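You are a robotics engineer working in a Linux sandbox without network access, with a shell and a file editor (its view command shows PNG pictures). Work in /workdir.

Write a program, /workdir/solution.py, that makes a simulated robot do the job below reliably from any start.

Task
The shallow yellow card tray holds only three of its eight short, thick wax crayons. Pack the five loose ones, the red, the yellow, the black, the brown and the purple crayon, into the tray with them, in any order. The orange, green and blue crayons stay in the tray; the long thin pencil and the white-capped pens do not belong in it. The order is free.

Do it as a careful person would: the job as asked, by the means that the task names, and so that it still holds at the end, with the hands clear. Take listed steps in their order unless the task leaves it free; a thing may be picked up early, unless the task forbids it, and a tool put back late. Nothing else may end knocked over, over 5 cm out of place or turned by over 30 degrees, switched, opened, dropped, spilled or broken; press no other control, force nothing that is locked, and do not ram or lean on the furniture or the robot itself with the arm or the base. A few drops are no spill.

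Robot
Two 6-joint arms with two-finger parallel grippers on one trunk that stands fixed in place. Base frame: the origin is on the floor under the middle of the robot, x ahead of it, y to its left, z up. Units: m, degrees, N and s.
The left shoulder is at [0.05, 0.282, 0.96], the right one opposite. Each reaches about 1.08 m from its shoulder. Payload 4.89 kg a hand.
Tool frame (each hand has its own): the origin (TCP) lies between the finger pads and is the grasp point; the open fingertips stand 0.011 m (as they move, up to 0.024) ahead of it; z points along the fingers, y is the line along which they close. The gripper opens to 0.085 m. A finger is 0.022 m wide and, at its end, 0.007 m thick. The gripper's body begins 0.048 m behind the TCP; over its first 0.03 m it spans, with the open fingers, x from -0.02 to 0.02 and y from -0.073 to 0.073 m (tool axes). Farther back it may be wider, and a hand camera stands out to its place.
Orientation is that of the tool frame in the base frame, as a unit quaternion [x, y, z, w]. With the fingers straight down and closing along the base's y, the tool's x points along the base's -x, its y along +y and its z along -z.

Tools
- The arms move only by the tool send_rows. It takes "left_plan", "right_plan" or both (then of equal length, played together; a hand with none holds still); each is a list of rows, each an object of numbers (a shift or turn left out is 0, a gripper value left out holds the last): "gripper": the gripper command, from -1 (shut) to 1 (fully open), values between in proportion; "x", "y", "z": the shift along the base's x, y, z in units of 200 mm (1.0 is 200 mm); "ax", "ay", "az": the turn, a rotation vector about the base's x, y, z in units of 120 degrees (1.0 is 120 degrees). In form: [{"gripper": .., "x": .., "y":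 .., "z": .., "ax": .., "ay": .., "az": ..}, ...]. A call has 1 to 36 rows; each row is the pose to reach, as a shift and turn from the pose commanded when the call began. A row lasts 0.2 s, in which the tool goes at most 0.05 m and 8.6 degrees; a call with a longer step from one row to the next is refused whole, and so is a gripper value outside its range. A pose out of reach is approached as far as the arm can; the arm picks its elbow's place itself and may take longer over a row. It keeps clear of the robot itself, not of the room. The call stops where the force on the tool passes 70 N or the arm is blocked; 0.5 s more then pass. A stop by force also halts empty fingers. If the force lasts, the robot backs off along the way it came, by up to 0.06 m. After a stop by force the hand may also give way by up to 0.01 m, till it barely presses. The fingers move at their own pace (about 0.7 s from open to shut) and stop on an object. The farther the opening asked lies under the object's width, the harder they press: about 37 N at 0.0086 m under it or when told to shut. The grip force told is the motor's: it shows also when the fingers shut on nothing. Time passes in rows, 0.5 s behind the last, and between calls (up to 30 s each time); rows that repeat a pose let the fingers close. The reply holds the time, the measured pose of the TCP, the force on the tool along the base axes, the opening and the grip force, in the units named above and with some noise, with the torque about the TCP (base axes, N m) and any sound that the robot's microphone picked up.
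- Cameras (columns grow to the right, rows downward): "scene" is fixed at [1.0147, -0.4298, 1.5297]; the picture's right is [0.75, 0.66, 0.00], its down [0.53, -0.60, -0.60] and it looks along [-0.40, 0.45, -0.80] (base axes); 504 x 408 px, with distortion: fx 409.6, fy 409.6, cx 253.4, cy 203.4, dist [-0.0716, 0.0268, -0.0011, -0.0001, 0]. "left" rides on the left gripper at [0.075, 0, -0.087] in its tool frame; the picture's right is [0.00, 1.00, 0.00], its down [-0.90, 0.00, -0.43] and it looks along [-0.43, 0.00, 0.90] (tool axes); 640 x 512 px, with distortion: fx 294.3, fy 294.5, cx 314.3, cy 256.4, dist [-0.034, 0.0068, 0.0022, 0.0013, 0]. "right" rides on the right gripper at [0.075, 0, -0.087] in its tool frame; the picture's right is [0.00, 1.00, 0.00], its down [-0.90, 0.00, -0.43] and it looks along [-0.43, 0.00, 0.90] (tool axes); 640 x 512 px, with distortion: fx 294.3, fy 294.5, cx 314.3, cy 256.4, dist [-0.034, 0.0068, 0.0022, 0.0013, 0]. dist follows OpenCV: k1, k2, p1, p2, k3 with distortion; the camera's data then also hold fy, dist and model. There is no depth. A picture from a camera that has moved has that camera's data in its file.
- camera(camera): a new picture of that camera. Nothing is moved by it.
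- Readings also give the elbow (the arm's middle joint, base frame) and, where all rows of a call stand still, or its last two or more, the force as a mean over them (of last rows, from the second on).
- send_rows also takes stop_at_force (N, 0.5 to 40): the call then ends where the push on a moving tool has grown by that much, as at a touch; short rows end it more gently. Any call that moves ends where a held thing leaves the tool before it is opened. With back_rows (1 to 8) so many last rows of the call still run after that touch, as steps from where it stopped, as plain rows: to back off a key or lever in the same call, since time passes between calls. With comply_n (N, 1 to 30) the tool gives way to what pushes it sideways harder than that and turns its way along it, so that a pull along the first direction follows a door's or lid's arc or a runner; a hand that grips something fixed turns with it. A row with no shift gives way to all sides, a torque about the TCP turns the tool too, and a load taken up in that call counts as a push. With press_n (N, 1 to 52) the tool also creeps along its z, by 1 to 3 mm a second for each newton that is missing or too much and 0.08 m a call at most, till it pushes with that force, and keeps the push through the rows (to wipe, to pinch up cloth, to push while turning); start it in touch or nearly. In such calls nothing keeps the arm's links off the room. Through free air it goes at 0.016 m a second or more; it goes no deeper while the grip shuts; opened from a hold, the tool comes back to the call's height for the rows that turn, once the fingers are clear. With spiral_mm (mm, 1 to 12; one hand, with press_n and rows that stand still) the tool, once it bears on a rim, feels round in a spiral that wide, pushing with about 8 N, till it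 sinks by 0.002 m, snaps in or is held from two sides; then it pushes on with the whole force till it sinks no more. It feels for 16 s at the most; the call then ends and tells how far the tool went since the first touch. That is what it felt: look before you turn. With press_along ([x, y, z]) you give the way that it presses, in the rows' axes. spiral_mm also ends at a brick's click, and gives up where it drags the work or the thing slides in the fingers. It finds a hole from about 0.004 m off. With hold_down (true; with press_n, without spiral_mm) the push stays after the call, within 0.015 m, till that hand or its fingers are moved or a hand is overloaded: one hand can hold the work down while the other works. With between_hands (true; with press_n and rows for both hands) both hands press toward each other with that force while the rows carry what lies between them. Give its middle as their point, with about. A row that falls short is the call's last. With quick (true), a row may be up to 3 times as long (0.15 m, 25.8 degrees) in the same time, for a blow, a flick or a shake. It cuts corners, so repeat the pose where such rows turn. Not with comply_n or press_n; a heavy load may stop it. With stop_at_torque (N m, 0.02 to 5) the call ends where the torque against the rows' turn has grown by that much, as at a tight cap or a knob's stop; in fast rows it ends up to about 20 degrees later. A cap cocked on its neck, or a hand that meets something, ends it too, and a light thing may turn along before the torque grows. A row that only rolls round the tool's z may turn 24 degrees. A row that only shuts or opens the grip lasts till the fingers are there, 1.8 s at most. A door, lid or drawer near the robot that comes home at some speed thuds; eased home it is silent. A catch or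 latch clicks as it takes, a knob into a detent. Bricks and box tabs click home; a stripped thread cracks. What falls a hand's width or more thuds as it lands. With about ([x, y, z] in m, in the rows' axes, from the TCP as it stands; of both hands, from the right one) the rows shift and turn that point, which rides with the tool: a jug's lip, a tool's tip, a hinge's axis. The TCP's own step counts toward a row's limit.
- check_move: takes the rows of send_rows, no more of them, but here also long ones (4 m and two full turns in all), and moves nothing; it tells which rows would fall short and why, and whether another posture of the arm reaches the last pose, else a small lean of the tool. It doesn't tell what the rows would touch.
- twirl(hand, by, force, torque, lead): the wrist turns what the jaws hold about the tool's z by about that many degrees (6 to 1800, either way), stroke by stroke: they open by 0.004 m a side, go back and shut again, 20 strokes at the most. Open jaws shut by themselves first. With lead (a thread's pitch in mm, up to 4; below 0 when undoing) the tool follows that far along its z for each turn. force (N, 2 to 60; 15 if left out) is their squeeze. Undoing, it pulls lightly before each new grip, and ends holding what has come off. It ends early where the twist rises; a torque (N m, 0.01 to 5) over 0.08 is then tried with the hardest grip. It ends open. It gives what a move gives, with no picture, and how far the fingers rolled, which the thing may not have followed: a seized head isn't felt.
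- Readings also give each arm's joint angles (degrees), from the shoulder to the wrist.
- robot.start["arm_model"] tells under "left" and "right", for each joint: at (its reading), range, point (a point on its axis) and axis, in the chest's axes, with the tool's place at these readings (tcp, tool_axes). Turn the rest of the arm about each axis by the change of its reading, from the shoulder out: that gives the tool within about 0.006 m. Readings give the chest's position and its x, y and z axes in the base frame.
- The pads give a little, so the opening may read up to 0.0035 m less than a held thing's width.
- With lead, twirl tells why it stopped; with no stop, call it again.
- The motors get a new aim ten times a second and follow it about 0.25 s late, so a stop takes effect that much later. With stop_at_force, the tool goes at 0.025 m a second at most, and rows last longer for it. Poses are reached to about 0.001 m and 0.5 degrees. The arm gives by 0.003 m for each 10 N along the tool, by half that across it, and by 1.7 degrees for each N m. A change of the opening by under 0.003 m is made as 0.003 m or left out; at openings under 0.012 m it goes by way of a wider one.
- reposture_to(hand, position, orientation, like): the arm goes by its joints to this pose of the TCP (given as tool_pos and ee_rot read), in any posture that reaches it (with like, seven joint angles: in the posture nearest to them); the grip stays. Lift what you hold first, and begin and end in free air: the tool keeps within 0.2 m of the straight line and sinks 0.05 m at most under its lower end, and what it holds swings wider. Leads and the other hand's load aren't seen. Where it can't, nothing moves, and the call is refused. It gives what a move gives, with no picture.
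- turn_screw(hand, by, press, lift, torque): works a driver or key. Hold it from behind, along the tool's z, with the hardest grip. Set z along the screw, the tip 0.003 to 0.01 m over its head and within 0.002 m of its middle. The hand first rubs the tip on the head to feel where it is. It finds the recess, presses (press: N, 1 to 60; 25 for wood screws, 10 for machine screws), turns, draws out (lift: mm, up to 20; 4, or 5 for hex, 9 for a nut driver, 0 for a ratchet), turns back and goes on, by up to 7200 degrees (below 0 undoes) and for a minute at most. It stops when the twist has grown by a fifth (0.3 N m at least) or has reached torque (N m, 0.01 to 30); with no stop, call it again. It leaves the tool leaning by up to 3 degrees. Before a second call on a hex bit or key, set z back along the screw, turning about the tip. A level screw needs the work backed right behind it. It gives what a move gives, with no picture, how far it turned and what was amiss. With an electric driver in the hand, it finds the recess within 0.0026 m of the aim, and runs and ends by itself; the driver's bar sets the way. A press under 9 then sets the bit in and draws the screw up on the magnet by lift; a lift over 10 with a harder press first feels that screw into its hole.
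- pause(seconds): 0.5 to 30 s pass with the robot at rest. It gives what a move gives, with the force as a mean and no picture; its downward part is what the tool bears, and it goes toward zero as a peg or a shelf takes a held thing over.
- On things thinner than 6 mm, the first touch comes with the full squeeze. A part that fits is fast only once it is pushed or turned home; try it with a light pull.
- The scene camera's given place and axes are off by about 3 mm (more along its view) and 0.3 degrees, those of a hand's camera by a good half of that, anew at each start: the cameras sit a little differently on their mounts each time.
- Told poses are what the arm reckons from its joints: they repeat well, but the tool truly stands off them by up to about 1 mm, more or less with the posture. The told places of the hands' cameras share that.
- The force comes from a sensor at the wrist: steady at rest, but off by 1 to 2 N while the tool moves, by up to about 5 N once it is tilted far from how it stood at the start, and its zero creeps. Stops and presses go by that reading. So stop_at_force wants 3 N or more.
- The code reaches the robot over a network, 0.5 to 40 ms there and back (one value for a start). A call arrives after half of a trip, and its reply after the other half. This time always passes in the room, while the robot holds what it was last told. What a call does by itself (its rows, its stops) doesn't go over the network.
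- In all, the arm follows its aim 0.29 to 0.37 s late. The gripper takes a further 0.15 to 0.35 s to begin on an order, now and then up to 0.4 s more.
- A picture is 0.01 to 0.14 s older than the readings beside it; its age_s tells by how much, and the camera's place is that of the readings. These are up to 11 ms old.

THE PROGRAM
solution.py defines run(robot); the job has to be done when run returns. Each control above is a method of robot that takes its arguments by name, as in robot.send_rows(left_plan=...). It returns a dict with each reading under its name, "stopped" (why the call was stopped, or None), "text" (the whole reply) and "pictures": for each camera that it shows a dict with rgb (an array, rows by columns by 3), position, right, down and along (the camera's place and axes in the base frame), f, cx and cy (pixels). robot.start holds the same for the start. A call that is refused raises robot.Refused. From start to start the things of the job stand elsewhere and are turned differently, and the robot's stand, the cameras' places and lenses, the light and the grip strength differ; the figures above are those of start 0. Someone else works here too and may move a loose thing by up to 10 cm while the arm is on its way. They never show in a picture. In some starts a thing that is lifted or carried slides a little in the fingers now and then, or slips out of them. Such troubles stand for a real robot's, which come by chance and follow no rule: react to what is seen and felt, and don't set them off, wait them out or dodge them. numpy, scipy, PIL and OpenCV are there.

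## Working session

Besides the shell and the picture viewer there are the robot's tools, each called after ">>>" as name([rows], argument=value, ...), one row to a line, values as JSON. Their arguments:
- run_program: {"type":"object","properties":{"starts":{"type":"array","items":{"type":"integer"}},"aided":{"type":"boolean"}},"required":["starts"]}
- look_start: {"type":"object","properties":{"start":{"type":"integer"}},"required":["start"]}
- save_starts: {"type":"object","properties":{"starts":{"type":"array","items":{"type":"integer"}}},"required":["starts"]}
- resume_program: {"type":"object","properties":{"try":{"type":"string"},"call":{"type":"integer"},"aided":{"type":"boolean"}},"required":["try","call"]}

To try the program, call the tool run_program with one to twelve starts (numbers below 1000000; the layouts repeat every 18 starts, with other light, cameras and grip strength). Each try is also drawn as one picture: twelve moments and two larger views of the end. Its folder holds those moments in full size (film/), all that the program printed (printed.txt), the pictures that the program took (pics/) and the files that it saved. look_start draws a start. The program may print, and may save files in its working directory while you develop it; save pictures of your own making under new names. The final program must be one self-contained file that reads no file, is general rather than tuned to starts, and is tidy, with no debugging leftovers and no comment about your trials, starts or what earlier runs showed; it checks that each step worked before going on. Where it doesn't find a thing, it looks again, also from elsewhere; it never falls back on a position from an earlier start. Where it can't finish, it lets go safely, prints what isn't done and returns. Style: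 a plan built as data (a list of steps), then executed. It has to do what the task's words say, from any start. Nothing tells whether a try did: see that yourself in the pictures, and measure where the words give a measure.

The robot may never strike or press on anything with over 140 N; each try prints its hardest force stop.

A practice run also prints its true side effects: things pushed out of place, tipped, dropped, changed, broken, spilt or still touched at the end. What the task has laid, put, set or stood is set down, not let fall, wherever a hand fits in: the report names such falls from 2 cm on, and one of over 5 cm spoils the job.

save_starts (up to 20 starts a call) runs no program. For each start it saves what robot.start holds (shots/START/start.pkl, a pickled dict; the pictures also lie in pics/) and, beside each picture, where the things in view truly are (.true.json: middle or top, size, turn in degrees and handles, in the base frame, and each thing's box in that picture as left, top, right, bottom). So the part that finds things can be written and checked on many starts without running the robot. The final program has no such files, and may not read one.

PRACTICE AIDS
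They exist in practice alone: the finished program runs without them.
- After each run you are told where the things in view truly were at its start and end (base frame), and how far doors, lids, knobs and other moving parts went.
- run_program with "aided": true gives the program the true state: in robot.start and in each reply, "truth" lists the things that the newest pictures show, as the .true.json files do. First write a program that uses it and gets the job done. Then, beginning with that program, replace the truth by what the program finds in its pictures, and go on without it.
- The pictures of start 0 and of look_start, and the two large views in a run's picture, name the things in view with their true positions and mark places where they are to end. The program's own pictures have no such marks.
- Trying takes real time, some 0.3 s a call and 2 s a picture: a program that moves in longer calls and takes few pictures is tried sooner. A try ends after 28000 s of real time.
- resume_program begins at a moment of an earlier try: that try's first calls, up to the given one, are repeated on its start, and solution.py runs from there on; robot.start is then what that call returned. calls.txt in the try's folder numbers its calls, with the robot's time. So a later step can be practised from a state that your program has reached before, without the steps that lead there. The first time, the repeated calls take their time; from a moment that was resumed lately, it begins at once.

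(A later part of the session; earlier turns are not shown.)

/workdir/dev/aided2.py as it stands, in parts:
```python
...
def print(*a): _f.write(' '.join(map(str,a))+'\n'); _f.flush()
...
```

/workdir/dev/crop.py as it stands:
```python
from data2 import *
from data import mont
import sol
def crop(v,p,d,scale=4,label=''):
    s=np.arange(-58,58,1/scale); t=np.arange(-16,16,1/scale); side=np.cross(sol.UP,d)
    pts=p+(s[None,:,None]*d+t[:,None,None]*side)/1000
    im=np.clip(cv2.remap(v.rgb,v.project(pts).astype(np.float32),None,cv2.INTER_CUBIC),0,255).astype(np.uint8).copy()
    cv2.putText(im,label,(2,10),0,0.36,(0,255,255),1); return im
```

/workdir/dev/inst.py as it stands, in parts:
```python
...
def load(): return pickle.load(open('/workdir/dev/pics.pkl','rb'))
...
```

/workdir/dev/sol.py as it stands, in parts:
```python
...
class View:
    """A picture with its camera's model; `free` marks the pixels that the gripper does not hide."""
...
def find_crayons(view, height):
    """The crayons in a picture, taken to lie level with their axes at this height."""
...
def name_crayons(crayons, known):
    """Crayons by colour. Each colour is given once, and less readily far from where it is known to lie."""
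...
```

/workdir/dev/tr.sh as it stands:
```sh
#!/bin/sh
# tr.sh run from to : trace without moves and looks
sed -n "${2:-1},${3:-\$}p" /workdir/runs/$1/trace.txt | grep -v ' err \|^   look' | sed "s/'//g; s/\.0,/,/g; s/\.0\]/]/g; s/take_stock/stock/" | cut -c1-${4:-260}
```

>>> run_program(starts=[3,9,4,6])

```text
start 3: the program ran to its end; ended at 453 s after 301 calls; force stops 0; side effects: wax crayon was let fall 3 cm into its place; picture: runs/013_start3/film.png
truly, at the start (base frame, m): wax crayon middle [0.75, 0.3, 0.765], turned -90.0 degrees; crayon tray inside top [0.806, 0.124, 0.762], turned 31.0 degrees; wax crayon middle [0.75, 0.23, 0.765], turned -90.0 degrees; wax crayon middle [0.75, -0.03, 0.765], turned -90.0 degrees; wax crayon middle [0.75, -0.1, 0.765], turned -90.0 degrees; wax crayon middle [0.75, -0.17, 0.765], turned -90.0 degrees; medium paper disc middle [0.92, -0.275, 0.76], its own corners [[0.893, -0.263, 0.76], [0.907, -0.303, 0.76], [0.947, -0.288, 0.76], [0.933, -0.248, 0.76]], 100% lying open; large paper disc middle [0.925, -0.185, 0.76], its own corners [[0.897, -0.157, 0.76], [0.897, -0.213, 0.76], [0.953, -0.213, 0.76], [0.954, -0.157, 0.76]], 100% lying open; small paper disc middle [0.915, -0.347, 0.76], its own corners [[0.895, -0.345, 0.76], [0.913, -0.367, 0.76], [0.935, -0.349, 0.76], [0.917, -0.327, 0.76]], 100% lying open; right table drawer middle [0.806, -0.21, 0.665], slid to 0.0 (shut 0.0, open 0.3); wax crayon middle [0.756, 0.094, 0.767], turned 31.0 degrees; wax crayon middle [0.777, 0.106, 0.767], turned 31.0 degrees; wax crayon middle [0.766, 0.101, 0.767], turned -149.0 degrees
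truly, at the end (base frame, m): wax crayon middle [0.798, 0.118, 0.767], turned 31.0 degrees; crayon tray inside top [0.806, 0.124, 0.762], turned 31.0 degrees; wax crayon middle [0.79, 0.113, 0.767], turned -149.0 degrees; wax crayon middle [0.806, 0.124, 0.767], turned -150.0 degrees; wax crayon middle [0.815, 0.128, 0.767], turned -150.0 degrees; wax crayon middle [0.764, 0.096, 0.767], turned -149.0 degrees
truly, parts that move: right table drawer slides from 0 (shut) to 300 (open) mm: 0 at the start, 0 to 0 on the way, 0 at the end; compass head turns from 0 (shut) to 48 (open) degrees: 11.8 at the start, 11.8 to 11.8 on the way, 11.8 at the end; compass needle leg turns from 6 (shut) to 90 (open) degrees: 23.6 at the start, 23.6 to 23.6 on the way, 23.6 at the end; compass clamp nut turns from 0 (shut) to 180 (open) degrees: 0 at the start, 0 to 0 on the way, 0 at the end
lay: injected slip
lay: injected slip
lay: injected slip
lay: injected slip
lay: injected slip
All eight crayons lie in the tray.

start 9: the program ran to its end; ended at 652 s after 394 calls; force stops 0; side effects: wax crayon was let fall 3 cm into its place; picture: runs/013_start9/film.png
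truly, at the start (base frame, m): wax crayon middle [0.85, 0.2, 0.765], turned -90.0 degrees; crayon tray inside top [0.866, -0.023, 0.762], turned -159.0 degrees; wax crayon middle [0.85, 0.13, 0.765], turned -90.0 degrees; wax crayon middle [0.85, -0.13, 0.765], turned -90.0 degrees; wax crayon middle [0.85, -0.2, 0.765], turned -90.0 degrees; wax crayon middle [0.85, -0.27, 0.765], turned -90.0 degrees
truly, at the end (base frame, m): wax crayon middle [0.861, -0.047, 0.767], turned -171.0 degrees; crayon tray inside top [0.872, -0.046, 0.762], turned -170.0 degrees; wax crayon middle [0.871, -0.047, 0.767], turned 9.0 degrees; wax crayon middle [0.839, -0.052, 0.767], turned -170.0 degrees; wax crayon middle [0.883, -0.044, 0.767], turned 10.0 degrees; wax crayon middle [0.909, -0.036, 0.767], turned -170.0 degrees
truly, parts that move: compass head turns from 0 (shut) to 48 (open) degrees: 11.8 at the start, 11.8 to 11.8 on the way, 11.8 at the end; compass clamp nut turns from 0 (shut) to 180 (open) degrees: 0 at the start, 0 to 0 on the way, 0 at the end; compass needle leg turns from 6 (shut) to 90 (open) degrees: 23.6 at the start, 23.6 to 23.6 on the way, 23.6 at the end; right table drawer slides from 0 (shut) to 300 (open) mm: 0 at the start, 0 to 0 on the way, 0 at the end; left table drawer slides from 0 (shut) to 300 (open) mm: 0 at the start, 0 to 0 on the way, 0 at the end; silver safety pin point turns from 0 (shut) to 28 (open) degrees: 0 at the start, 0 to 0 on the way, 0 at the end
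lay: injected slip
lay: injected slip
lay: injected slip
pick: the fingers did not close on the black crayon alone
lay: injected slip
lay: injected slip
All eight crayons lie in the tray.

start 4: the program ran to its end; ended at 1258 s after 736 calls; force stops 0; side effects: none; picture: runs/013_start4/film.png
truly, at the start (base frame, m): wax crayon middle [0.85, 0.3, 0.765], turned -90.0 degrees; crayon tray inside top [0.851, 0.124, 0.762], turned 24.0 degrees; wax crayon middle [0.85, 0.23, 0.765], turned -90.0 degrees; wax crayon middle [0.85, -0.03, 0.765], turned -90.0 degrees; wax crayon middle [0.85, -0.1, 0.765], turned -90.0 degrees; wax crayon middle [0.85, -0.17, 0.765], turned -90.0 degrees; wax crayon middle [0.798, 0.1, 0.767], turned 24.0 degrees; wax crayon middle [0.82, 0.11, 0.767], turned 24.0 degrees; wax crayon middle [0.809, 0.105, 0.767], turned -156.0 degrees; crayon tray middle [0.851, 0.124, 0.769], turned 24.0 degrees
truly, at the end (base frame, m): wax crayon middle [0.85, 0.122, 0.767], turned 24.0 degrees; crayon tray inside top [0.85, 0.123, 0.762], turned 24.0 degrees; wax crayon middle [0.841, 0.118, 0.767], turned 24.0 degrees; wax crayon middle [0.811, 0.086, 0.78], turned -152.0 degrees; wax crayon middle [0.821, 0.11, 0.767], turned 24.0 degrees; wax crayon middle [0.831, 0.115, 0.767], turned 24.0 degrees
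truly, parts that move: compass head turns from 0 (shut) to 48 (open) degrees: 11.8 at the start, 11.8 to 11.8 on the way, 11.8 at the end; compass needle leg turns from 6 (shut) to 90 (open) degrees: 23.6 at the start, 23.6 to 23.6 on the way, 23.6 at the end; compass clamp nut turns from 0 (shut) to 180 (open) degrees: 0 at the start, 0 to 0 on the way, 0 at the end; right table drawer slides from 0 (shut) to 300 (open) mm: 0 at the start, 0 to 0 on the way, 0 at the end; left table drawer slides from 0 (shut) to 300 (open) mm: 0 at the start, 0 to 0 on the way, 0 at the end; silver safety pin point turns from 0 (shut) to 28 (open) degrees: 0 at the start, 0 to 0 on the way, 0 at the end
lay: injected slip
pick: the green crayon is nowhere to be seen
lay: injected slip
lay: injected slip
check_packed: the green crayon does not lie in the row
lay: injected slip
lay: injected slip
pick: the green crayon is nowhere to be seen
pick: the green crayon is nowhere to be seen
pick: the green crayon is nowhere to be seen
pick: the green crayon is nowhere to be seen
Not done. Not seen to lie in the tray: green.

start 6: the program ran to its end; ended at 1068 s after 586 calls; force stops 0; side effects: wax crayon was let fall 2 cm into its place; wax crayon was let fall 2 cm into its place; picture: runs/013_start6/film.png
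truly, at the start (base frame, m): wax crayon middle [0.85, 0.25, 0.765], turned -90.0 degrees; crayon tray inside top [0.916, 0.056, 0.762], turned 76.0 degrees; wax crayon middle [0.85, 0.18, 0.765], turned -90.0 degrees; wax crayon middle [0.85, -0.08, 0.765], turned -90.0 degrees; wax crayon middle [0.85, -0.15, 0.765], turned -90.0 degrees; wax crayon middle [0.85, -0.22, 0.765], turned -90.0 degrees; small paper disc middle [1.015, -0.397, 0.76], its own corners [[0.995, -0.396, 0.76], [1.013, -0.417, 0.76], [1.035, -0.399, 0.76], [1.017, -0.377, 0.76]], 100% lying open; medium paper disc middle [1.02, -0.325, 0.76], its own corners [[0.993, -0.313, 0.76], [1.007, -0.353, 0.76], [1.047, -0.338, 0.76], [1.033, -0.298, 0.76]], 100% lying open; right table drawer middle [0.906, -0.26, 0.665], slid to 0.0 (shut 0.0, open 0.3); large paper disc middle [1.025, -0.235, 0.76], its own corners [[0.997, -0.207, 0.76], [0.997, -0.263, 0.76], [1.053, -0.263, 0.76], [1.054, -0.207, 0.76]], 100% lying open; ribbon middle [1.045, -0.473, 0.761], its own corners [[0.987, -0.46, 0.76], [0.989, -0.481, 0.76], [1.102, -0.484, 0.76], [1.1, -0.463, 0.76]], 100% lying open
truly, at the end (base frame, m): wax crayon middle [0.923, 0.079, 0.767], turned -104.0 degrees; crayon tray inside top [0.917, 0.058, 0.762], turned 76.0 degrees; wax crayon middle [0.951, 0.09, 0.776], turned -111.0 degrees; wax crayon middle [0.907, 0.018, 0.767], turned -104.0 degrees; wax crayon middle [0.914, 0.046, 0.767], turned 77.0 degrees; wax crayon middle [0.916, 0.059, 0.767], turned -104.0 degrees
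truly, parts that move: right table drawer slides from 0 (shut) to 300 (open) mm: 0 at the start, 0 to 0 on the way, 0 at the end; compass head turns from 0 (shut) to 48 (open) degrees: 11.8 at the start, 11.8 to 11.8 on the way, 11.8 at the end; compass needle leg turns from 6 (shut) to 90 (open) degrees: 23.6 at the start, 23.6 to 23.6 on the way, 23.6 at the end; compass clamp nut turns from 0 (shut) to 180 (open) degrees: 0 at the start, 0 to 0 on the way, 0 at the end; left table drawer slides from 0 (shut) to 300 (open) mm: 0 at the start, 0 to 0 on the way, 0 at the end
lay: injected slip
lay: injected slip
lay: injected slip
lay: injected slip
pick: the yellow crayon is nowhere to be seen
pick: the yellow crayon is nowhere to be seen
pick: the yellow crayon is nowhere to be seen
pick: the yellow crayon is nowhere to be seen
pick: the yellow crayon is nowhere to be seen
Not done. Not seen to lie in the tray: yellow.
```

```bash
cd /workdir && grep -n "FAULT\|TROUBLE\|fault\|gauge\|PRESS\|unseated" runs/013_start4/trace.txt | cut -c1-220 | head -70; echo; grep -n "FAULT\|TROUBLE\|fault\|gauge\|PRESS\|unseated" runs/013_start6/trace.txt | cut -c1-220 | head -50; ls runs/013_start6/ runs/013_start6/pics | head -30
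```

```text
16:FAULT black over
31:  fault [-49.1, -17.7] 0 3.230235652455768
45:   unseated [('black', [-46.8, -22.7], 60.4, 0)] usual 54.1
62:   unseated [('black', [-47.2, -22.5], 59.9, 2)] usual 54.0
80:   gauge None
121:  TROUBLE pick the green crayon is nowhere to be seen
128:   unseated [('black', [-46.5, -22.7], 60.5, 0)] usual 54.1
164:PRESS_HOME black
173:   gauge ('black', [812.7, 90.1, 778.5], 'uv', [-48.7, -19.1], 'slant', 0, 'z', [21.4, 17.4], 'gap', 52.7, 'grip', [2.8, -29.9, 19.7, 24.0])
179:   unseated [('black', [-45.0, -22.9], 61.1, 2)] usual 54.7
194:FAULT brown path
208:  fault [-17.3, -14.8] 0 8.231026753447075
237:   gauge ('brown', [841.7, 110.6, 773.7], 'uv', [-15.0, -7.0], 'slant', 1, 'z', [21.6, 9.2], 'gap', 54.4, 'grip', [3.5, -19.3, 15.5, 24.0])
268:   unseated [('black', [-45.3, -22.1], 60.3, 0)] usual 54.1
317:   unseated [('black', [-47.0, -22.7], 60.5, -1)] usual 54.2
352:FAULT purple path
367:  fault [-41.7, -78.8] 0 6.37253643304086
386:PRESS_HOME green
399:   gauge None
421:  TROUBLE check_packed the green crayon does not lie in the row
477:   gauge ('purple', [858.8, 22.8, 770.5], 'uv', [-33.2, -92.9], 'slant', -6, 'z', [4.1, 14.1], 'gap', 54.8, 'grip', [17.4, -0.9, 5.2, 24.0])
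549:FAULT yellow rim
563:  fault [12.5, 38.5] 0 0.7282892003446357
577:   unseated [('yellow', [19.7, 38.5], 55.6, -8)] usual 54.2
589:   gauge ('yellow', [848.4, 160.7, 779.2], 'uv', [13.9, 37.3], 'slant', 0, 'z', [9.0, 26.2], 'gap', 54.9, 'grip', [4.4, 18.4, 20.8, 24.0])
672:FAULT red path
686:  fault [30.4, 20.1] 0 0.7283718453144521
700:   unseated [('red', [35.5, 18.3], 54.3, -7)] usual 54.2
712:   gauge ('red', [872.0, 150.9, 775.5], 'uv', [31.4, 18.5], 'slant', 0, 'z', [8.4, 20.6], 'gap', 55.3, 'grip', [7.6, -1.1, 10.9, 24.0])
786:   unseated [('black', [-49.7, -18.3], 58.1, 2)] usual 54.2
852:  TROUBLE pick the green crayon is nowhere to be seen
894:PRESS_HOME black
903:   gauge ('black', [810.1, 88.0, 776.7], 'uv', [-49.7, -19.1], 'slant', 4, 'z', [19.9, 15.6], 'gap', 53.0, 'grip', [1.2, -29.9, 18.2, 24.0])
948:  TROUBLE pick the green crayon is nowhere to be seen
1029:  TROUBLE pick the green crayon is nowhere to be seen
1118:  TROUBLE pick the green crayon is nowhere to be seen

20:FAULT black row
34:  fault [-44.3, 0.5] 0 5.154603662323534
47:   unseated [('black', [-40.9, -4.2], 56.5, 0)] usual 54.3
52:   unseated [('black', [-42.5, -3.5], 56.3, 0)] usual 54.4
57:   unseated [('black', [-39.9, -3.2], 56.3, 0)] usual 54.3
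62:PRESS_HOME black
69:   gauge ('black', [906.4, 19.1, 774.6], 'uv', [-39.6, -0.8], 'slant', 0, 'z', [14.6, 14.5], 'gap', 54.2, 'grip', [1.1, 0.0, 13.1, 24.0])
81:FAULT brown roll
96:  fault from [842.1, -149.3, 819.3] row 3 of 7.228176753171971 step [8.9, 28.6, 0.0]
163:FAULT purple wall
178:  fault [-78.0, -13.8] 0 15.155176684728895
304:FAULT yellow rim
318:  fault [36.0, -33.3] 0 18.59616249692494
360:   gauge None
402:  TROUBLE pick the yellow crayon is nowhere to be seen
445:FAULT red over
459:  fault [-13.2, -39.8] 0 1023.6532542541336
546:  TROUBLE pick the yellow crayon is nowhere to be seen
655:  TROUBLE pick the yellow crayon is nowhere to be seen
764:  TROUBLE pick the yellow crayon is nowhere to be seen
873:  TROUBLE pick the yellow crayon is nowhere to be seen
runs/013_start6/:
calls.txt
film
film.png
pics
printed.txt
solution.py
trace.txt

runs/013_start6/pics:
000_left.json
000_left.png
000_right.json
000_right.png
000_scene.json
000_scene.png
001_scene.json
001_scene.png
004_left.json
004_left.png
007_left.json
007_left.png
011_right.json
011_right.png
015_left.json
015_left.png
018_left.json
018_left.png
038_left.json
038_left.png
```

View /workdir/runs/013_start6/film.png

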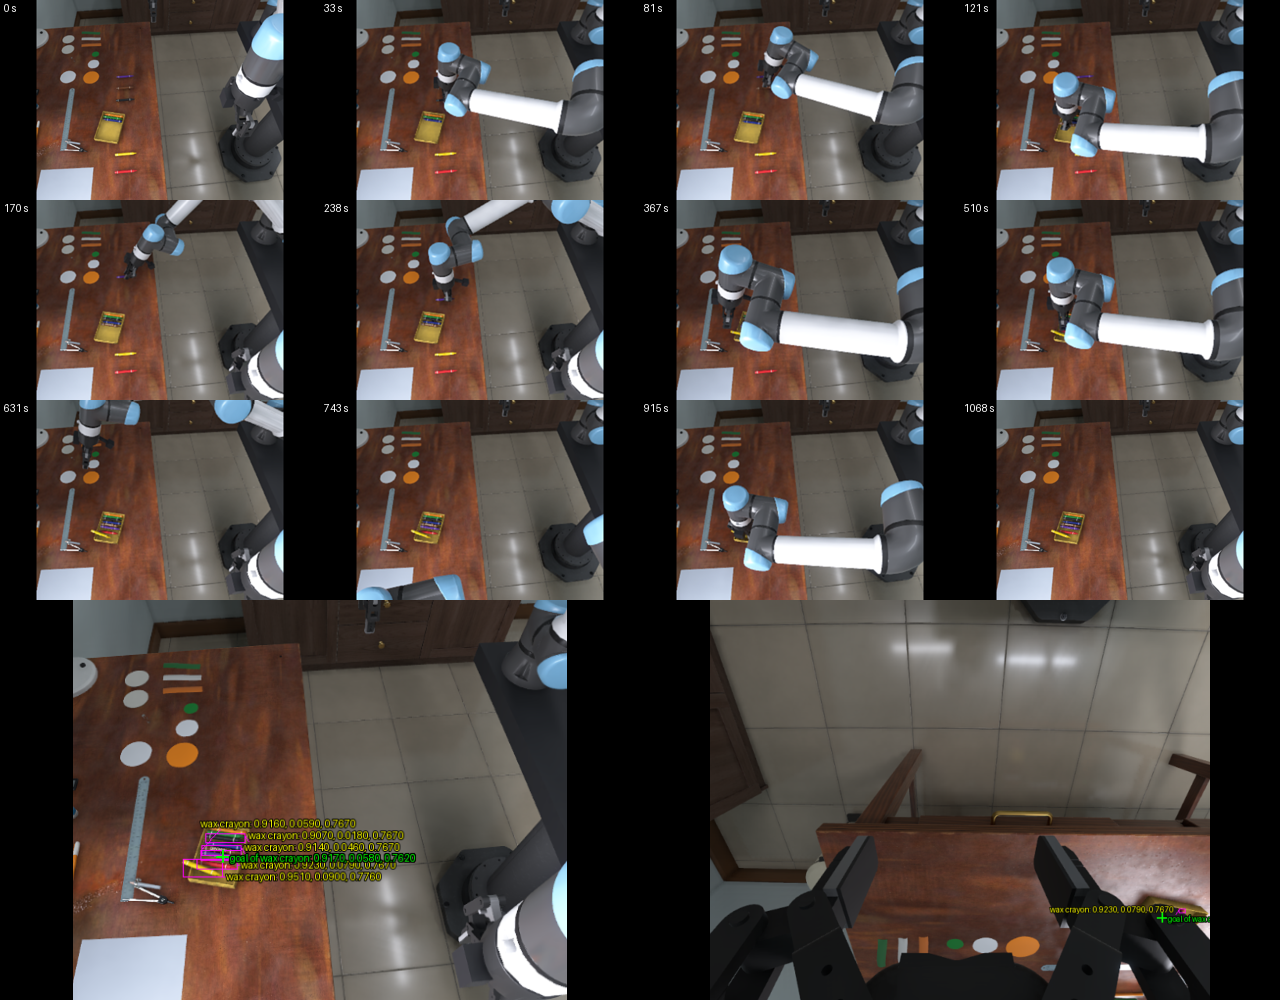

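```bash
cd /workdir && sh dev/tr.sh 013_start4 36 195 330; echo ......; sh dev/tr.sh 013_start6 318 445 300
```

```text
RECOVER black
   spot [(red, [850, 297], 0, 0.51, -0.67, 53.4), (yellow, [850, 228], 0, 0.45, -1.01, 53.4), (black, [819, 83], 114, 0.36, 0.77, 60.4)]
   stock ([852.4, 122.9, 759.6], 24.4, 1, [(orange, -58.2, 0.4), (blue, -34, 0.1)], v, [-0.2, -0.2], q, 0.47, tip, 0.82)
   unseated [(black, [-46.8, -22.7], 60.4, 0)] usual 54.1
   spot [(red, [851, 299], 0, 0.56, -0.83, 53.5), (yellow, [851, 229], 0, 0.51, -1.11, 53.5), (black, [813, 106], 113, 0.29, 0.07, 53.6)]
   stock ([852.9, 123.5, 759.6], 24.1, 0.99, [(orange, -59.3, 2.1), (black, -43.3, 0.7), (blue, -34.3, 0.2)], v, [-0.4, -0.4, 0.5], q, 0.29, tip, 0.07)
   spot [(yellow, [851, 226], 0, 0.48, -1.04, 53.4), (brown, [850, -102], 0, 0.43, -0.67, 53.7), (red, [851, 295], 0, 0.33, -0.38, 53.3)]
   stock ([852.3, 121.5, 759.6], 24.1, 1, [(orange, -58.1, 0.4), (blue, -34.1, 0.1)], v, [-0.2, -0.3], q, 0.54, tip, 0.9)
   spot [(red, [851, 298], 0, 0.54, -0.82, 53.4), (yellow, [851, 228], 0, 0.51, -1.21, 53.4)]
   stock ([852.8, 123.4, 759.6], 24.2, 0.99, [(orange, -59.7, 3.3), (blue, -34.3, 0.0)], v, [-0.2, -0.2], q, 0.53, tip, 0.61)
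   spot [(red, [850, 298], 0, 0.48, -0.79, 53.5), (yellow, [850, 228], 0, 0.41, -0.95, 53.6), (brown, [850, -101], 0, 0.4, -0.51, 53.9)]
   stock ([851.9, 122.6, 759.6], 24.2, 1, [(orange, -58.5, 0.1), (blue, -33.8, 0.0)], v, [-0.2, -0.2], q, 0.43, tip, 0.64)
   unseated [(black, [-47.2, -22.5], 59.9, 2)] usual 54.0
   spot [(purple, [851, -173], 0, 0.64, -1.06, 54.3), (red, [851, 299], 0, 0.43, -0.66, 54.0), (black, [821, 85], 114, 0.41, 0.67, 58.5), (brown, [851, -102], 0, 0.38, -0.54, 54.3), (yellow, [851, 229], 0, 0.35, -0.91, 54.0)]
   order [green, black, brown, purple, yellow, red]
PICK green True
   spot [(red, [851, 299], 0, 0.52, -0.77, 53.2), (yellow, [851, 229], 0, 0.44, -0.98, 53.3)]
   spot [(yellow, [850, 227], 0, 0.46, -0.98, 53.3), (black, [818, 87], 114, 0.45, 0.82, 58.0), (brown, [850, -100], 0, 0.44, -0.61, 53.6), (red, [850, 297], 0, 0.33, -0.38, 53.3)]
   spot [(red, [851, 298], 0, 0.52, -0.78, 53.3), (yellow, [851, 228], 0, 0.5, -1.03, 53.4)]
   spot [(red, [850, 298], 0, 0.44, -0.69, 53.5), (brown, [850, -100], 0, 0.39, -0.54, 53.8), (black, [819, 83], 117, 0.31, 0.83, 59.7)]
   gauge None
   spot [(purple, [852, -173], 0, 0.62, -1.08, 54.3), (red, [851, 299], 0, 0.41, -0.73, 54.0), (black, [819, 84], 117, 0.36, 0.77, 58.9), (brown, [852, -102], 0, 0.36, -0.52, 54.2), (yellow, [851, 229], 0, 0.35, -0.91, 54.0), (orange, [800, 99], 114, 0.3, -0.51, 54.6)]
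   spot [(purple, [851, -172], 0, 0.55, -1.02, 54.1), (black, [824, 84], 117, 0.33, 0.63, 60.0), (brown, [851, -101], 0, 0.3, -0.49, 54.1), (orange, [802, 100], 114, 0.25, -0.55, 54.7)]
   spot []
   spot [(purple, [849, -169], 0, 0.68, -1.11, 54.5), (black, [815, 100], 117, 0.45, 0.78, 55.2), (brown, [848, -98], 0, 0.44, -0.64, 54.5), (yellow, [848, 235], 0, 0.22, -0.21, 54.5)]
   spot [(yellow, [852, 228], 0, 0.54, -1.24, 54.0), (red, [852, 298], 0, 0.51, -0.91, 54.0), (black, [812, 102], 115, 0.23, 0.57, 54.3)]
   spot [(black, [825, 107], 122, 0.5, 0.84, 55.2), (purple, [850, -168], 0, 0.44, -0.84, 54.8), (brown, [850, -97], 0, 0.25, -0.5, 54.8), (orange, [802, 109], 115, 0.25, -0.31, 55.3)]
   spot [(black, [1060, 181], 141, 0.25, 0.48, 58.6)]
   spot []
   spot [(red, [852, 298], 0, 0.25, -0.72, 54.2), (orange, [801, 95], 114, 0.23, -0.37, 54.9)]
   spot [(purple, [849, -167], 0, 0.66, -0.98, 54.5), (brown, [849, -96], 0, 0.36, -0.37, 54.6)]
   spot [(red, [851, 298], 0, 0.54, -0.94, 54.1), (yellow, [851, 228], 0, 0.53, -1.21, 54.2)]
  TROUBLE pick the green crayon is nowhere to be seen
RECOVER green
   spot [(red, [850, 296], 0, 0.5, -0.75, 53.2), (yellow, [850, 227], 0, 0.43, -0.9, 53.3), (black, [819, 82], 114, 0.37, 0.84, 60.5)]
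   stock ([852.3, 121.8, 759.6], 24.2, 1, [(orange, -58.1, 0.2), (blue, -34, 0.1)], v, [-0.1, -0.2], q, 0.47, tip, 0.77)
   unseated [(black, [-46.5, -22.7], 60.5, 0)] usual 54.1
   spot [(red, [852, 298], 0, 0.55, -0.92, 54.1), (yellow, [852, 228], 1, 0.53, -1.15, 53.9)]
   spot [(red, [852, 298], 0, 0.55, -0.91, 54.1), (yellow, [852, 228], 0, 0.54, -1.19, 54.2)]
   spot [(red, [851, 298], 0, 0.27, -0.71, 54.1), (orange, [801, 94], 114, 0.21, -0.35, 55.0)]
   spot [(yellow, [852, 228], 0, 0.53, -1.18, 54.0), (red, [852, 298], 0, 0.49, -0.96, 53.9), (black, [812, 103], 115, 0.21, 0.62, 54.2)]
   spot []
   spot []
   spot [(purple, [851, -171], 0, 0.53, -1.02, 54.0), (brown, [851, -101], 0, 0.31, -0.52, 53.9), (black, [824, 84], 117, 0.3, 0.6, 60.0), (orange, [802, 99], 114, 0.22, -0.58, 54.7)]
   spot [(purple, [848, -170], 0, 0.68, -1.14, 54.6), (black, [815, 100], 116, 0.46, 0.77, 55.3), (brown, [848, -99], 0, 0.44, -0.48, 54.6), (yellow, [848, 235], 0, 0.27, -0.44, 54.7)]
   spot []
   spot [(black, [822, 105], 122, 0.5, 0.83, 55.0), (purple, [847, -169], 0, 0.46, -0.84, 54.3), (brown, [847, -98], 0, 0.26, -0.56, 54.3), (orange, [799, 107], 114, 0.26, -0.35, 55.3)]
   spot [(purple, [848, -169], 0, 0.67, -1.07, 54.6), (brown, [849, -98], 180, 0.37, 0.32, 54.6)]
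   order [black, brown, purple, yellow, red, green]
PRESS_HOME black
   spot [(red, [850, 298], 0, 0.53, -0.81, 53.3), (yellow, [850, 228], 0, 0.43, -1.06, 53.3), (black, [817, 81], 115, 0.38, 1.13, 60.4)]
   spot [(yellow, [847, 233], 0, 0.47, -0.95, 54.1), (brown, [848, -97], 0, 0.46, -0.65, 54.0)]
   gauge (black, [812.7, 90.1, 778.5], uv, [-48.7, -19.1], slant, 0, z, [21.4, 17.4], gap, 52.7, grip, [2.8, -29.9, 19.7, 24])
CHECK_PACKED black
   spot [(yellow, [846, 234], 0, 0.47, -0.93, 54.2), (red, [846, 304], 0, 0.38, -0.32, 54.2), (black, [816, 88], 116, 0.33, 1.03, 61.1)]
   stock ([848.1, 127, 759.6], 24.2, 0.99, [(orange, -58.7, 0.2), (blue, -33.9, 0.2)], v, [-0.4, -0.5], q, 0.48, tip, 0.69)
   unseated [(black, [-45, -22.9], 61.1, 2)] usual 54.7
   spot [(red, [851, 297], 0, 0.55, -0.84, 53.5), (yellow, [851, 227], 0, 0.47, -1.09, 53.5), (black, [813, 105], 113, 0.28, 0.09, 53.7)]
   stock ([853.1, 122, 759.6], 24.1, 0.99, [(orange, -59.3, 2.1), (black, -43.4, 0.7), (blue, -34.3, 0.2)], v, [-0.5, -0.6, 0.3], q, 0.28, tip, 0.09)
   spot [(yellow, [851, 226], 0, 0.47, -1.01, 53.2), (red, [851, 296], 0, 0.46, -0.61, 53.2), (brown, [851, -100], 0, 0.41, -0.59, 53.5)]
   stock ([852.7, 122, 759.6], 24.2, 1, [(orange, -58.1, 0.7), (blue, -34, 0.0)], v, [-0.2, -0.2], q, 0.53, tip, 0.86)
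   spot [(red, [851, 297], 1, 0.55, -0.86, 53.4), (yellow, [851, 228], 0, 0.49, -1.13, 53.4), (black, [813, 106], 113, 0.22, 0.16, 53.6)]
   stock ([852.5, 123, 759.6], 24.2, 1, [(orange, -59.5, 3.1), (black, -43.3, 0.8), (blue, -34.2, 0.1)], v, [-0.2, -0.2, 0.4], q, 0.22, tip, 0.16)
MAKE_ROOM
FAULT brown path
PICK brown False
......
  fault [36, -33.3] 0 18.59616249692494
RECOVER yellow
   spot []
   stock ([916, 56.9, 760.1], 76.2, 0.82, [(orange, -60.4, 0.3), (green, -50.4, 0.6), (black, -40.3, 0.1), (blue, -23.6, 0.2), (brown, -10.9, 0.4), (purple, 1.3, 0.5)], v, [-0.6, 0.7, -0.7, -0.1, -0.9, -0.6], q, 0.38, tip, 0.91)
   spot []
   spot [(orange, [890, 1], 166, 0.21, 0.23, 54.8)]
   spot [(brown, [916, 45], 167, 0.26, 0.53, 54.5), (red, [850, 252], -1, 0.3, -0.84, 54.3), (orange, [904, -3], 166, 0.21, -0.86, 54.8)]
   spot [(red, [850, 252], 0, 0.52, -0.93, 54.2), (orange, [903, -3], 166, 0.3, -0.75, 54.7)]
   spot [(yellow, [954, 81], 157, 0.22, 1.03, 61.8)]
   order [yellow, red]
PICK yellow True
   spot [(orange, [902, -3], 166, 0.23, -0.15, 54.5)]
   spot []
   spot []
   spot [(red, [849, 251], 0, 0.52, -0.8, 53.9)]
   gauge None
   spot []
   spot [(orange, [890, 1], 166, 0.29, 0.31, 54.8)]
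   spot [(brown, [915, 46], 167, 0.29, 0.6, 54.6), (red, [850, 252], 0, 0.3, -0.8, 54.3), (orange, [903, -2], 166, 0.2, -0.76, 54.7)]
   spot [(red, [849, 251], 0, 0.52, -0.91, 54.2), (orange, [902, -3], 166, 0.29, -0.77, 54.7)]
   spot []
   spot []
   spot []
   spot [(purple, [917, 56], 166, 0.29, 0.47, 54.3), (red, [850, 250], 0, 0.27, -0.72, 54.1), (blue, [913, 31], -13, 0.27, 0.58, 54.2), (brown, [916, 43], 167, 0.22, 0.26, 54.4), (black, [909, 16], 165, 0.2, 0.22, 55.2)]
   spot []
   spot [(red, [849, 250], 0, 0.53, -0.96, 54.0)]
   spot []
  TROUBLE pick the yellow crayon is nowhere to be seen
RECOVER yellow
   spot []
   stock ([916.3, 57.7, 760.1], 76, 0.82, [(orange, -59.8, 0.2), (green, -49.8, 0.2), (black, -40.1, 0.4), (blue, -23.4, 0.4), (brown, -11.4, 0.8), (purple, 1.3, 0.4)], v, [-0.1, 1.5, 0.4, -0.1, -0.2, -0], q, 0.47, tip, 0.81)
   spot []
   spot []
   spot []
   spot []
   spot []
   spot [(orange, [890, 1], 166, 0.24, 0.27, 54.6)]
   spot [(brown, [916, 46], 167, 0.27, 0.49, 54.6), (red, [850, 252], 0, 0.3, -0.82, 54.3)]
   spot [(red, [850, 250], 0, 0.54, -0.91, 54.1)]
   spot []
   spot [(purple, [915, 57], 166, 0.29, 0.48, 54.3), (red, [849, 250], 0, 0.27, -0.76, 54.0), (blue, [911, 32], 167, 0.26, -0.49, 54.1), (black, [914, 45], 167, 0.23, 0.22, 54.3)]
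   spot [(red, [850, 251], 0, 0.53, -0.95, 53.9)]
   order [red, yellow]
MAKE_ROOM
FAULT red over
```

```bash
cd /workdir && sed -n 318,362p runs/013_start6/trace.txt | grep -v stock | cut -c1-130; ls runs/013_start6/pics | grep png | tr '\n' ' '; ls dev
```

```text
  fault [36.0, -33.3] 0 18.59616249692494
      198 l 324.4 [952.8, 87.5, 818.4] [-13.0, -3.0, 10.0] err [-0.7, 0.7, -0.1] F [-0.3, -0.5, 0.3] w 0.0101 23.8 elb 19.3  
      199 l 325.7 [953.7, 87.3, 818.3] [-13.0, -3.0, 10.0] err [0.2, 0.5, -0.2] F [-0.7, -0.6, 0.5] w 0.0156 0.0 elb 20.1  
      200 l 326.5 [953.7, 87.3, 818.2] [-13.0, -3.0, 10.0] err [0.2, 0.5, -0.3] F [-0.8, -0.7, 0.5] w 0.0156 0.1 elb 20.1  
      201 l 327.8 [953.7, 87.1, 818.1] [-13.0, -3.0, 10.0] err [0.2, 0.3, -0.4] F [-0.3, -0.8, 0.3] w 0.0051 0.1 elb 18.5  
RECOVER yellow
      202 l 328.7 [953.7, 87.1, 818.1] [-13.0, -3.0, 10.0] err [0.2, 0.3, -0.4] F [-0.5, -0.8, 0.3] w 0.0051 0.1 elb 18.5  
      203 l 330.2 [953.7, 87.2, 818.1] [-13.0, -3.0, 10.0] err [0.2, 0.4, -0.4] F [-0.4, -0.7, 0.1] w 0.014 0.0 elb 18.5  
      204 l 331.6 [950.3, 88.9, 839.8] [-13.0, -3.0, 10.0] err [0.2, 0.1, -0.3] F [0.1, -0.9, 0.2] w 0.0144 0.1 elb 19.4  
      205 l 333.6 [916.0, 64.6, 874.0] [0.0, 0.0, 10.0] err [-0.5, 0.5, -0.5] F [-0.1, -0.3, 0.6] w 0.085 0.2 elb 29.3  
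   look (206, 'left')
   spot []
      207 l 335.8 [948.4, 99.8, 957.7] [0.0, -0.0, 18.0] err [-0.1, 0.7, 0.1] F [0.0, -0.7, 0.6] w 0.085 0.0 elb 27.3  
   look (208, 'left')
   spot []
      209 l 337.8 [954.8, 93.4, 960.2] [0.0, -0.0, 20.0] err [-0.6, 0.2, -0.8] F [-0.1, 0.0, 1.0] w 0.085 0.2 elb 26.9  
   look (210, 'left')
   spot [('orange', [890.0, 1.0], 166, 0.21, 0.23, 54.8)]
      211 l 340.3 [816.0, 57.9, 930.0] [0.0, 0.0, 0.0] err [-0.1, 0.1, -0.1] F [-0.4, -0.2, -0.6] w 0.085 0.1 elb 44.2  
   look (212, 'left')
   spot [('brown', [916.0, 45.0], 167, 0.26, 0.53, 54.5), ('red', [850.0, 252.0], -1, 0.3, -0.84, 54.3), ('orange', [904.0, -3.0],
      213 l 343.1 [916.0, 228.4, 929.6] [0.0, 0.0, 0.0] err [-0.1, 0.6, -0.5] F [-0.7, 0.1, 0.4] w 0.085 0.0 elb 26.4  
   look (214, 'left')
   spot [('red', [850.0, 252.0], 0, 0.52, -0.93, 54.2), ('orange', [903.0, -3.0], 166, 0.3, -0.75, 54.7)]
      215 l 345.4 [1007.2, 271.3, 960.9] [0.0, 0.0, 20.0] err [-0.3, 0.5, -0.1] F [-0.4, -0.8, 0.8] w 0.085 0.2 elb 24.6  
   look (216, 'left')
   spot [('yellow', [954.0, 81.0], 157, 0.22, 1.03, 61.8)]
   order ['yellow', 'red']
PICK yellow True
      217 l 348.3 [963.3, 119.2, 907.2] [0.0, -0.0, 18.0] err [0.1, 0.3, -0.4] F [0.5, 0.0, 0.8] w 0.085 0.0 elb 30.0  
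   look (218, 'left')
   spot [('orange', [902.0, -3.0], 166, 0.23, -0.15, 54.5)]
      219 l 352.1 [949.8, 48.7, 911.0] [0.0, 0.0, 20.0] err [-0.0, 0.1, -0.0] F [0.1, -0.9, 1.3] w 0.085 0.1 elb 24.9  
   look (220, 'left')
   spot []
      221 l 355.7 [966.1, 87.5, 901.0] [0.0, 0.0, 20.0] err [-0.1, -0.2, -0.0] F [-0.4, -1.2, 1.0] w 0.085 0.1 elb 26.2  
   look (222, 'left')
   spot []
      223 l 359.2 [915.2, 76.0, 904.7] [0.0, -0.0, 10.0] err [-0.4, 0.4, 0.2] F [0.2, -0.3, 1.0] w 0.085 0.1 elb 28.8  
   look (224, 'left')
   spot [('red', [849.0, 251.0], 0, 0.52, -0.8, 53.9)]
   gauge None
      225 l 363.4 [949.1, 83.8, 835.9] [-23.0, -0.0, 15.0] err [0.1, 0.5, -0.3] F [-0.2, -1.1, 1.5] w 0.0238 0.1 elb 31.7  
      226 l 365.1 [951.9, 93.0, 960.5] [0.0, -0.0, 20.0] err [-0.1, 0.5, -0.5] F [-0.2, -0.5, 0.3] w 0.085 0.0 elb 28.2  
000_left.png 000_right.png 000_scene.png 001_scene.png 004_left.png 007_left.png 011_right.png 015_left.png 018_left.png 038_left.png 040_left.png 042_left.png 045_left.png 047_left.png 050_left.png 058_left.png 060_left.png 080_left.png 082_left.png 085_left.png 095_left.png 107_left.png 121_left.png 125_right.png 145_right.png 148_right.png 150_right.png 163_right.png 165_right.png 176_right.png 186_right.png 189_right.png 192_left.png 202_left.png 213_left.png 225_left.png 227_left.png 245_left.png 247_left.png 249_left.png 251_left.png 253_left.png 255_left.png 258_left.png 260_left.png 262_left.png 264_left.png 267_left.png 270_left.png 272_left.png 274_left.png 277_right.png 281_left.png 284_right.png 287_left.png 291_right.png 294_left.png 297_right.png 301_right.png 303_right.png 305_right.png 307_right.png 309_right.png 311_right.png 314_left.png 317_left.png 319_left.png 321_left.png 323_left.png 325_left.png 327_left.png 337_left.png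 347_left.png 355_left.png 362_left.png 365_right.png 369_left.png 371_left.png 373_left.png 376_right.png 379_left.png 383_right.png 386_left.png 389_right.png 392_left.png 395_left.png 398_left.png 400_left.png 402_left.png 404_left.png 406_left.png 408_left.png 410_left.png 413_right.png 415_right.png 418_right.png 420_right.png 428_left.png 435_left.png 439_right.png 442_left.png 444_left.png 446_left.png 449_right.png 452_left.png 456_right.png 459_left.png 462_right.png 465_left.png 468_left.png 470_left.png 472_left.png 474_left.png 477_left.png 479_left.png 481_left.png 483_left.png 486_right.png 488_right.png 490_right.png 492_right.png 501_left.png 508_left.png 511_right.png 514_left.png 516_left.png 518_left.png 522_right.png 525_left.png 528_right.png 531_left.png 534_right.png 537_left.png 541_left.png 543_left.png 545_left.png 547_left.png 549_left.png 551_left.png 553_left.png 555_left.png 558_right.png 560_right.png 562_right.png 564_right.png 573_left.png 580_left.png 583_right.png 586_left.png 588_left.png 590_left.png 593_right.png 597_left.png 600_right.png 603_left.png 606_right.png 609_left.png 612_left.png 614_left.png 616_left.png 618_left.png 621_left.png 623_left.png 625_left.png 627_left.png 630_right.png 632_right.png 634_right.png 636_right.png 638_right.png 641_left.png 643_left.png aided1.py
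aided2.py
aided3.py
build.sh
cache
cam.py
camerr.pkl
crop.py
data.py
data2.py
det.pkl
det2.pkl
exp.py
faults.py
hook.py
inst.py
k34.pkl
lib0.py
m.jpg
m.png
m_left0.jpg
m_left1.jpg
m_right0.jpg
m_right1.jpg
m_scene0.jpg
m_scene1.jpg
mont.py
patches.pkl
pics.pkl
r20.pkl
r21.pkl
r24.pkl
r26.pkl
r31.pkl
relabel.py
show21.py
sol.py
sol_v1.py
sol_v2.py
sol_v3.py
summ.py
t1.py
t10.py
t11.py
t12.py
t13.py
t2.py
t20.py
t21.py
t22.py
t23.py
t24.py
t25.py
t26.py
t27.py
t28.py
t29.py
t3.py
t30.py
t31.py
t32.py
t33.py
t34.py
t35.py
t36.py
t37.py
t4.py
t5.py
t6.py
t7.py
t8.py
t9.py
tr.sh
vis.py
z.png
```

```bash
cd /workdir && cat dev/mont.py; cat dev/t37.py | head -40; python - <<'E'
import cv2,numpy as np
ims=[cv2.imread(f'runs/013_start6/pics/{n}_left.png') for n in (245,247,258,260,262,264)]
ims=[i[20:340,100:520] for i in ims]
cv2.imwrite('dev/m.png',np.vstack([np.hstack(ims[:3]),np.hstack(ims[3:])]))
E
sed -n 240,266p runs/013_start6/calls.txt | cut -c1-80
```

```text
import pickle,numpy as np,cv2,sys
for cam in ['scene','left','right']:
  for half in range(2):
    ims=[]
    for i in range(half*9,half*9+9):
        s=pickle.load(open(f'shots/{i}/start.pkl','rb'))
        im=s['pictures'][cam]['rgb'][:,:,::-1].copy()
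        im=cv2.resize(im,(640,512))
        cv2.putText(im,str(i),(5,25),0,0.9,(0,255,255),2)
        ims.append(im)
    M=np.vstack([np.hstack(ims[r*3:r*3+3]) for r in range(3)])
    cv2.imwrite(f'dev/m_{cam}{half}.jpg',M,[1,92])
from inst import *
import sol
from crop import crop,mont
from multiprocessing import Pool
cv2.setNumThreads(1)
P=load(); last={}
_n=sol.colour_misses
def nc(t): last['t']=t.copy(); return _n(t)
sol.colour_misses=nc
hue=lambda t:np.array((t[0]-t[1],(t[0]+t[1])/2-t[2],(t[0]+t[1])/2))
def work(n):
    e=P[n]; v=view(e,sol); out=[]
    for c,p,d,t in e['T']:
        if abs(t-90)>2 or not visible(v,p,d) or c is None: continue
        f=sol.fit_crayon(v,p-sol.BAND_SHIFT*d,d)
        other=max((k for k in f.matches if k!=c),key=f.matches.get)
        if f.quality>0.15 and f.matches[other]/f.matches[c]>0.85: out.append((f.matches[other]/f.matches[c],crop(v,p-sol.BAND_SHIFT*d,d,3,'%s %s>%s %.2f %.2f %s'%(e['id'][9:],c,other,f.matches[c],f.matches[other],hue(last['t']).round(2)))))
    return out
if __name__=='__main__':
    R=sum(Pool(2).map(work,range(len(P)),20),[]); R.sort(key=lambda r:-r[0]); print(len(R)); mont([r[1] for r in R[:40]],4,'m.png')
240 390.1 s send_rows
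241 390.1 s camera
242 394.6 s send_rows
243 397.8 s send_rows
244 397.9 s camera
245 402.3 s send_rows
246 405.4 s send_rows
247 405.5 s camera
248 409.5 s send_rows
249 412.6 s send_rows
250 412.7 s camera
251 416.9 s send_rows
252 420.7 s send_rows
253 420.7 s camera
254 424.6 s send_rows
255 427.3 s send_rows
256 427.3 s camera
257 429.1 s send_rows
258 432.5 s send_rows
259 432.5 s camera
260 435.8 s send_rows
261 435.8 s camera
262 437.6 s send_rows
263 437.6 s camera
264 441.1 s send_rows
265 441.1 s camera
266 443.7 s send_rows
```

View /workdir/dev/m.png

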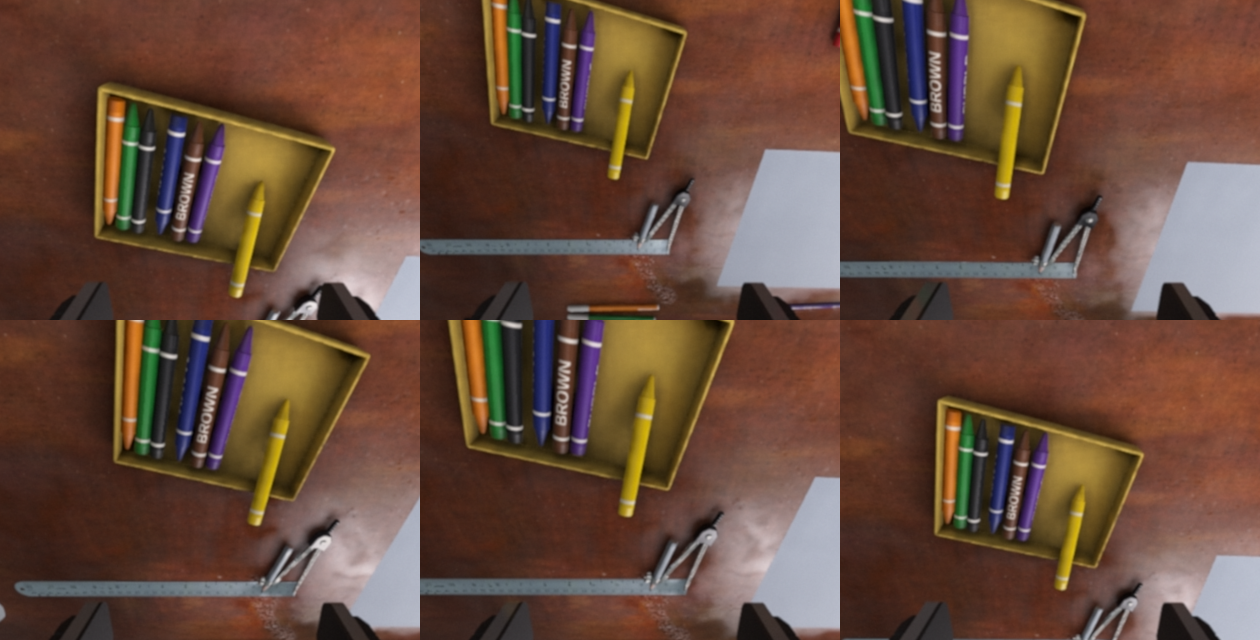

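```bash
cd /workdir/dev && cat > t38.py <<'E'
import sol,json,cv2,numpy as np,sys,time
from multiprocessing import Pool
cv2.setNumThreads(1)
def V(run,n):
    import glob
    f=glob.glob(f'/workdir/runs/{run}/pics/{n:03d}_*.png')[0]
    d=json.load(open(f[:-4]+'.json')); d['rgb']=cv2.imread(f)[...,::-1]
    return sol.View(d)
def work(a):
    run,n,col=a; v=V(run,n); out=[]; t=time.time()
    for h in (-20,-10,0,10,20,30,40,50):
        c=sol.name_crayons(sol.find_crayons(v,0.767+h*1e-3),{}).get(col)
        out.append('   -    ' if c is None else '%.2f/%.0f '%(c.quality,c.gap*1e3))
    return f'{run} {n} {v.eye[2]:.2f} '+' '.join(out)+' %.1fs'%((time.time()-t)/8)
if __name__=='__main__':
    A=[('013_start6',n,'yellow') for n in (245,247,249,251,253,258,260,262,264)]
    print(*Pool(2).map(work,A),sep='\n')
E
python t38.py; ls ../runs/013_start4/pics | grep png | sed -n 8,30p | tr '\n' ' '; ls ../runs/011_*/ -d
```

```text
013_start6 245 0.95    -        -        -        -        -     0.28/57  0.28/53     -     1.0s
013_start6 247 1.02    -        -        -        -     0.28/57  0.29/54  0.26/52     -     1.3s
013_start6 249 1.02    -        -        -        -     0.30/57  0.32/54  0.27/52     -     1.2s
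013_start6 251 1.02    -        -        -        -        -        -        -     0.22/56  1.3s
013_start6 253 1.02    -        -        -        -        -     0.31/57  0.32/55  0.29/52  1.2s
013_start6 258 0.97    -        -        -        -     0.28/58  0.32/54  0.24/51     -     1.0s
013_start6 260 0.97    -        -        -        -     0.30/58  0.34/55  0.28/51     -     0.9s
013_start6 262 0.96    -        -        -        -     0.30/57  0.32/54  0.23/50     -     0.9s
013_start6 264 0.98    -        -        -        -        -     0.27/56  0.27/53     -     1.0s
015_left.png 037_left.png 039_left.png 041_left.png 044_left.png 046_left.png 048_left.png 051_left.png 053_left.png 056_left.png 058_left.png 062_left.png 065_left.png 067_left.png 071_right.png 075_left.png 079_right.png 082_right.png 086_left.png 088_left.png 092_right.png 096_left.png 099_left.png ../runs/011_start2/
../runs/011_start3/
../runs/011_start6/
../runs/011_start7/
../runs/011_start8/
../runs/011_start9/
```

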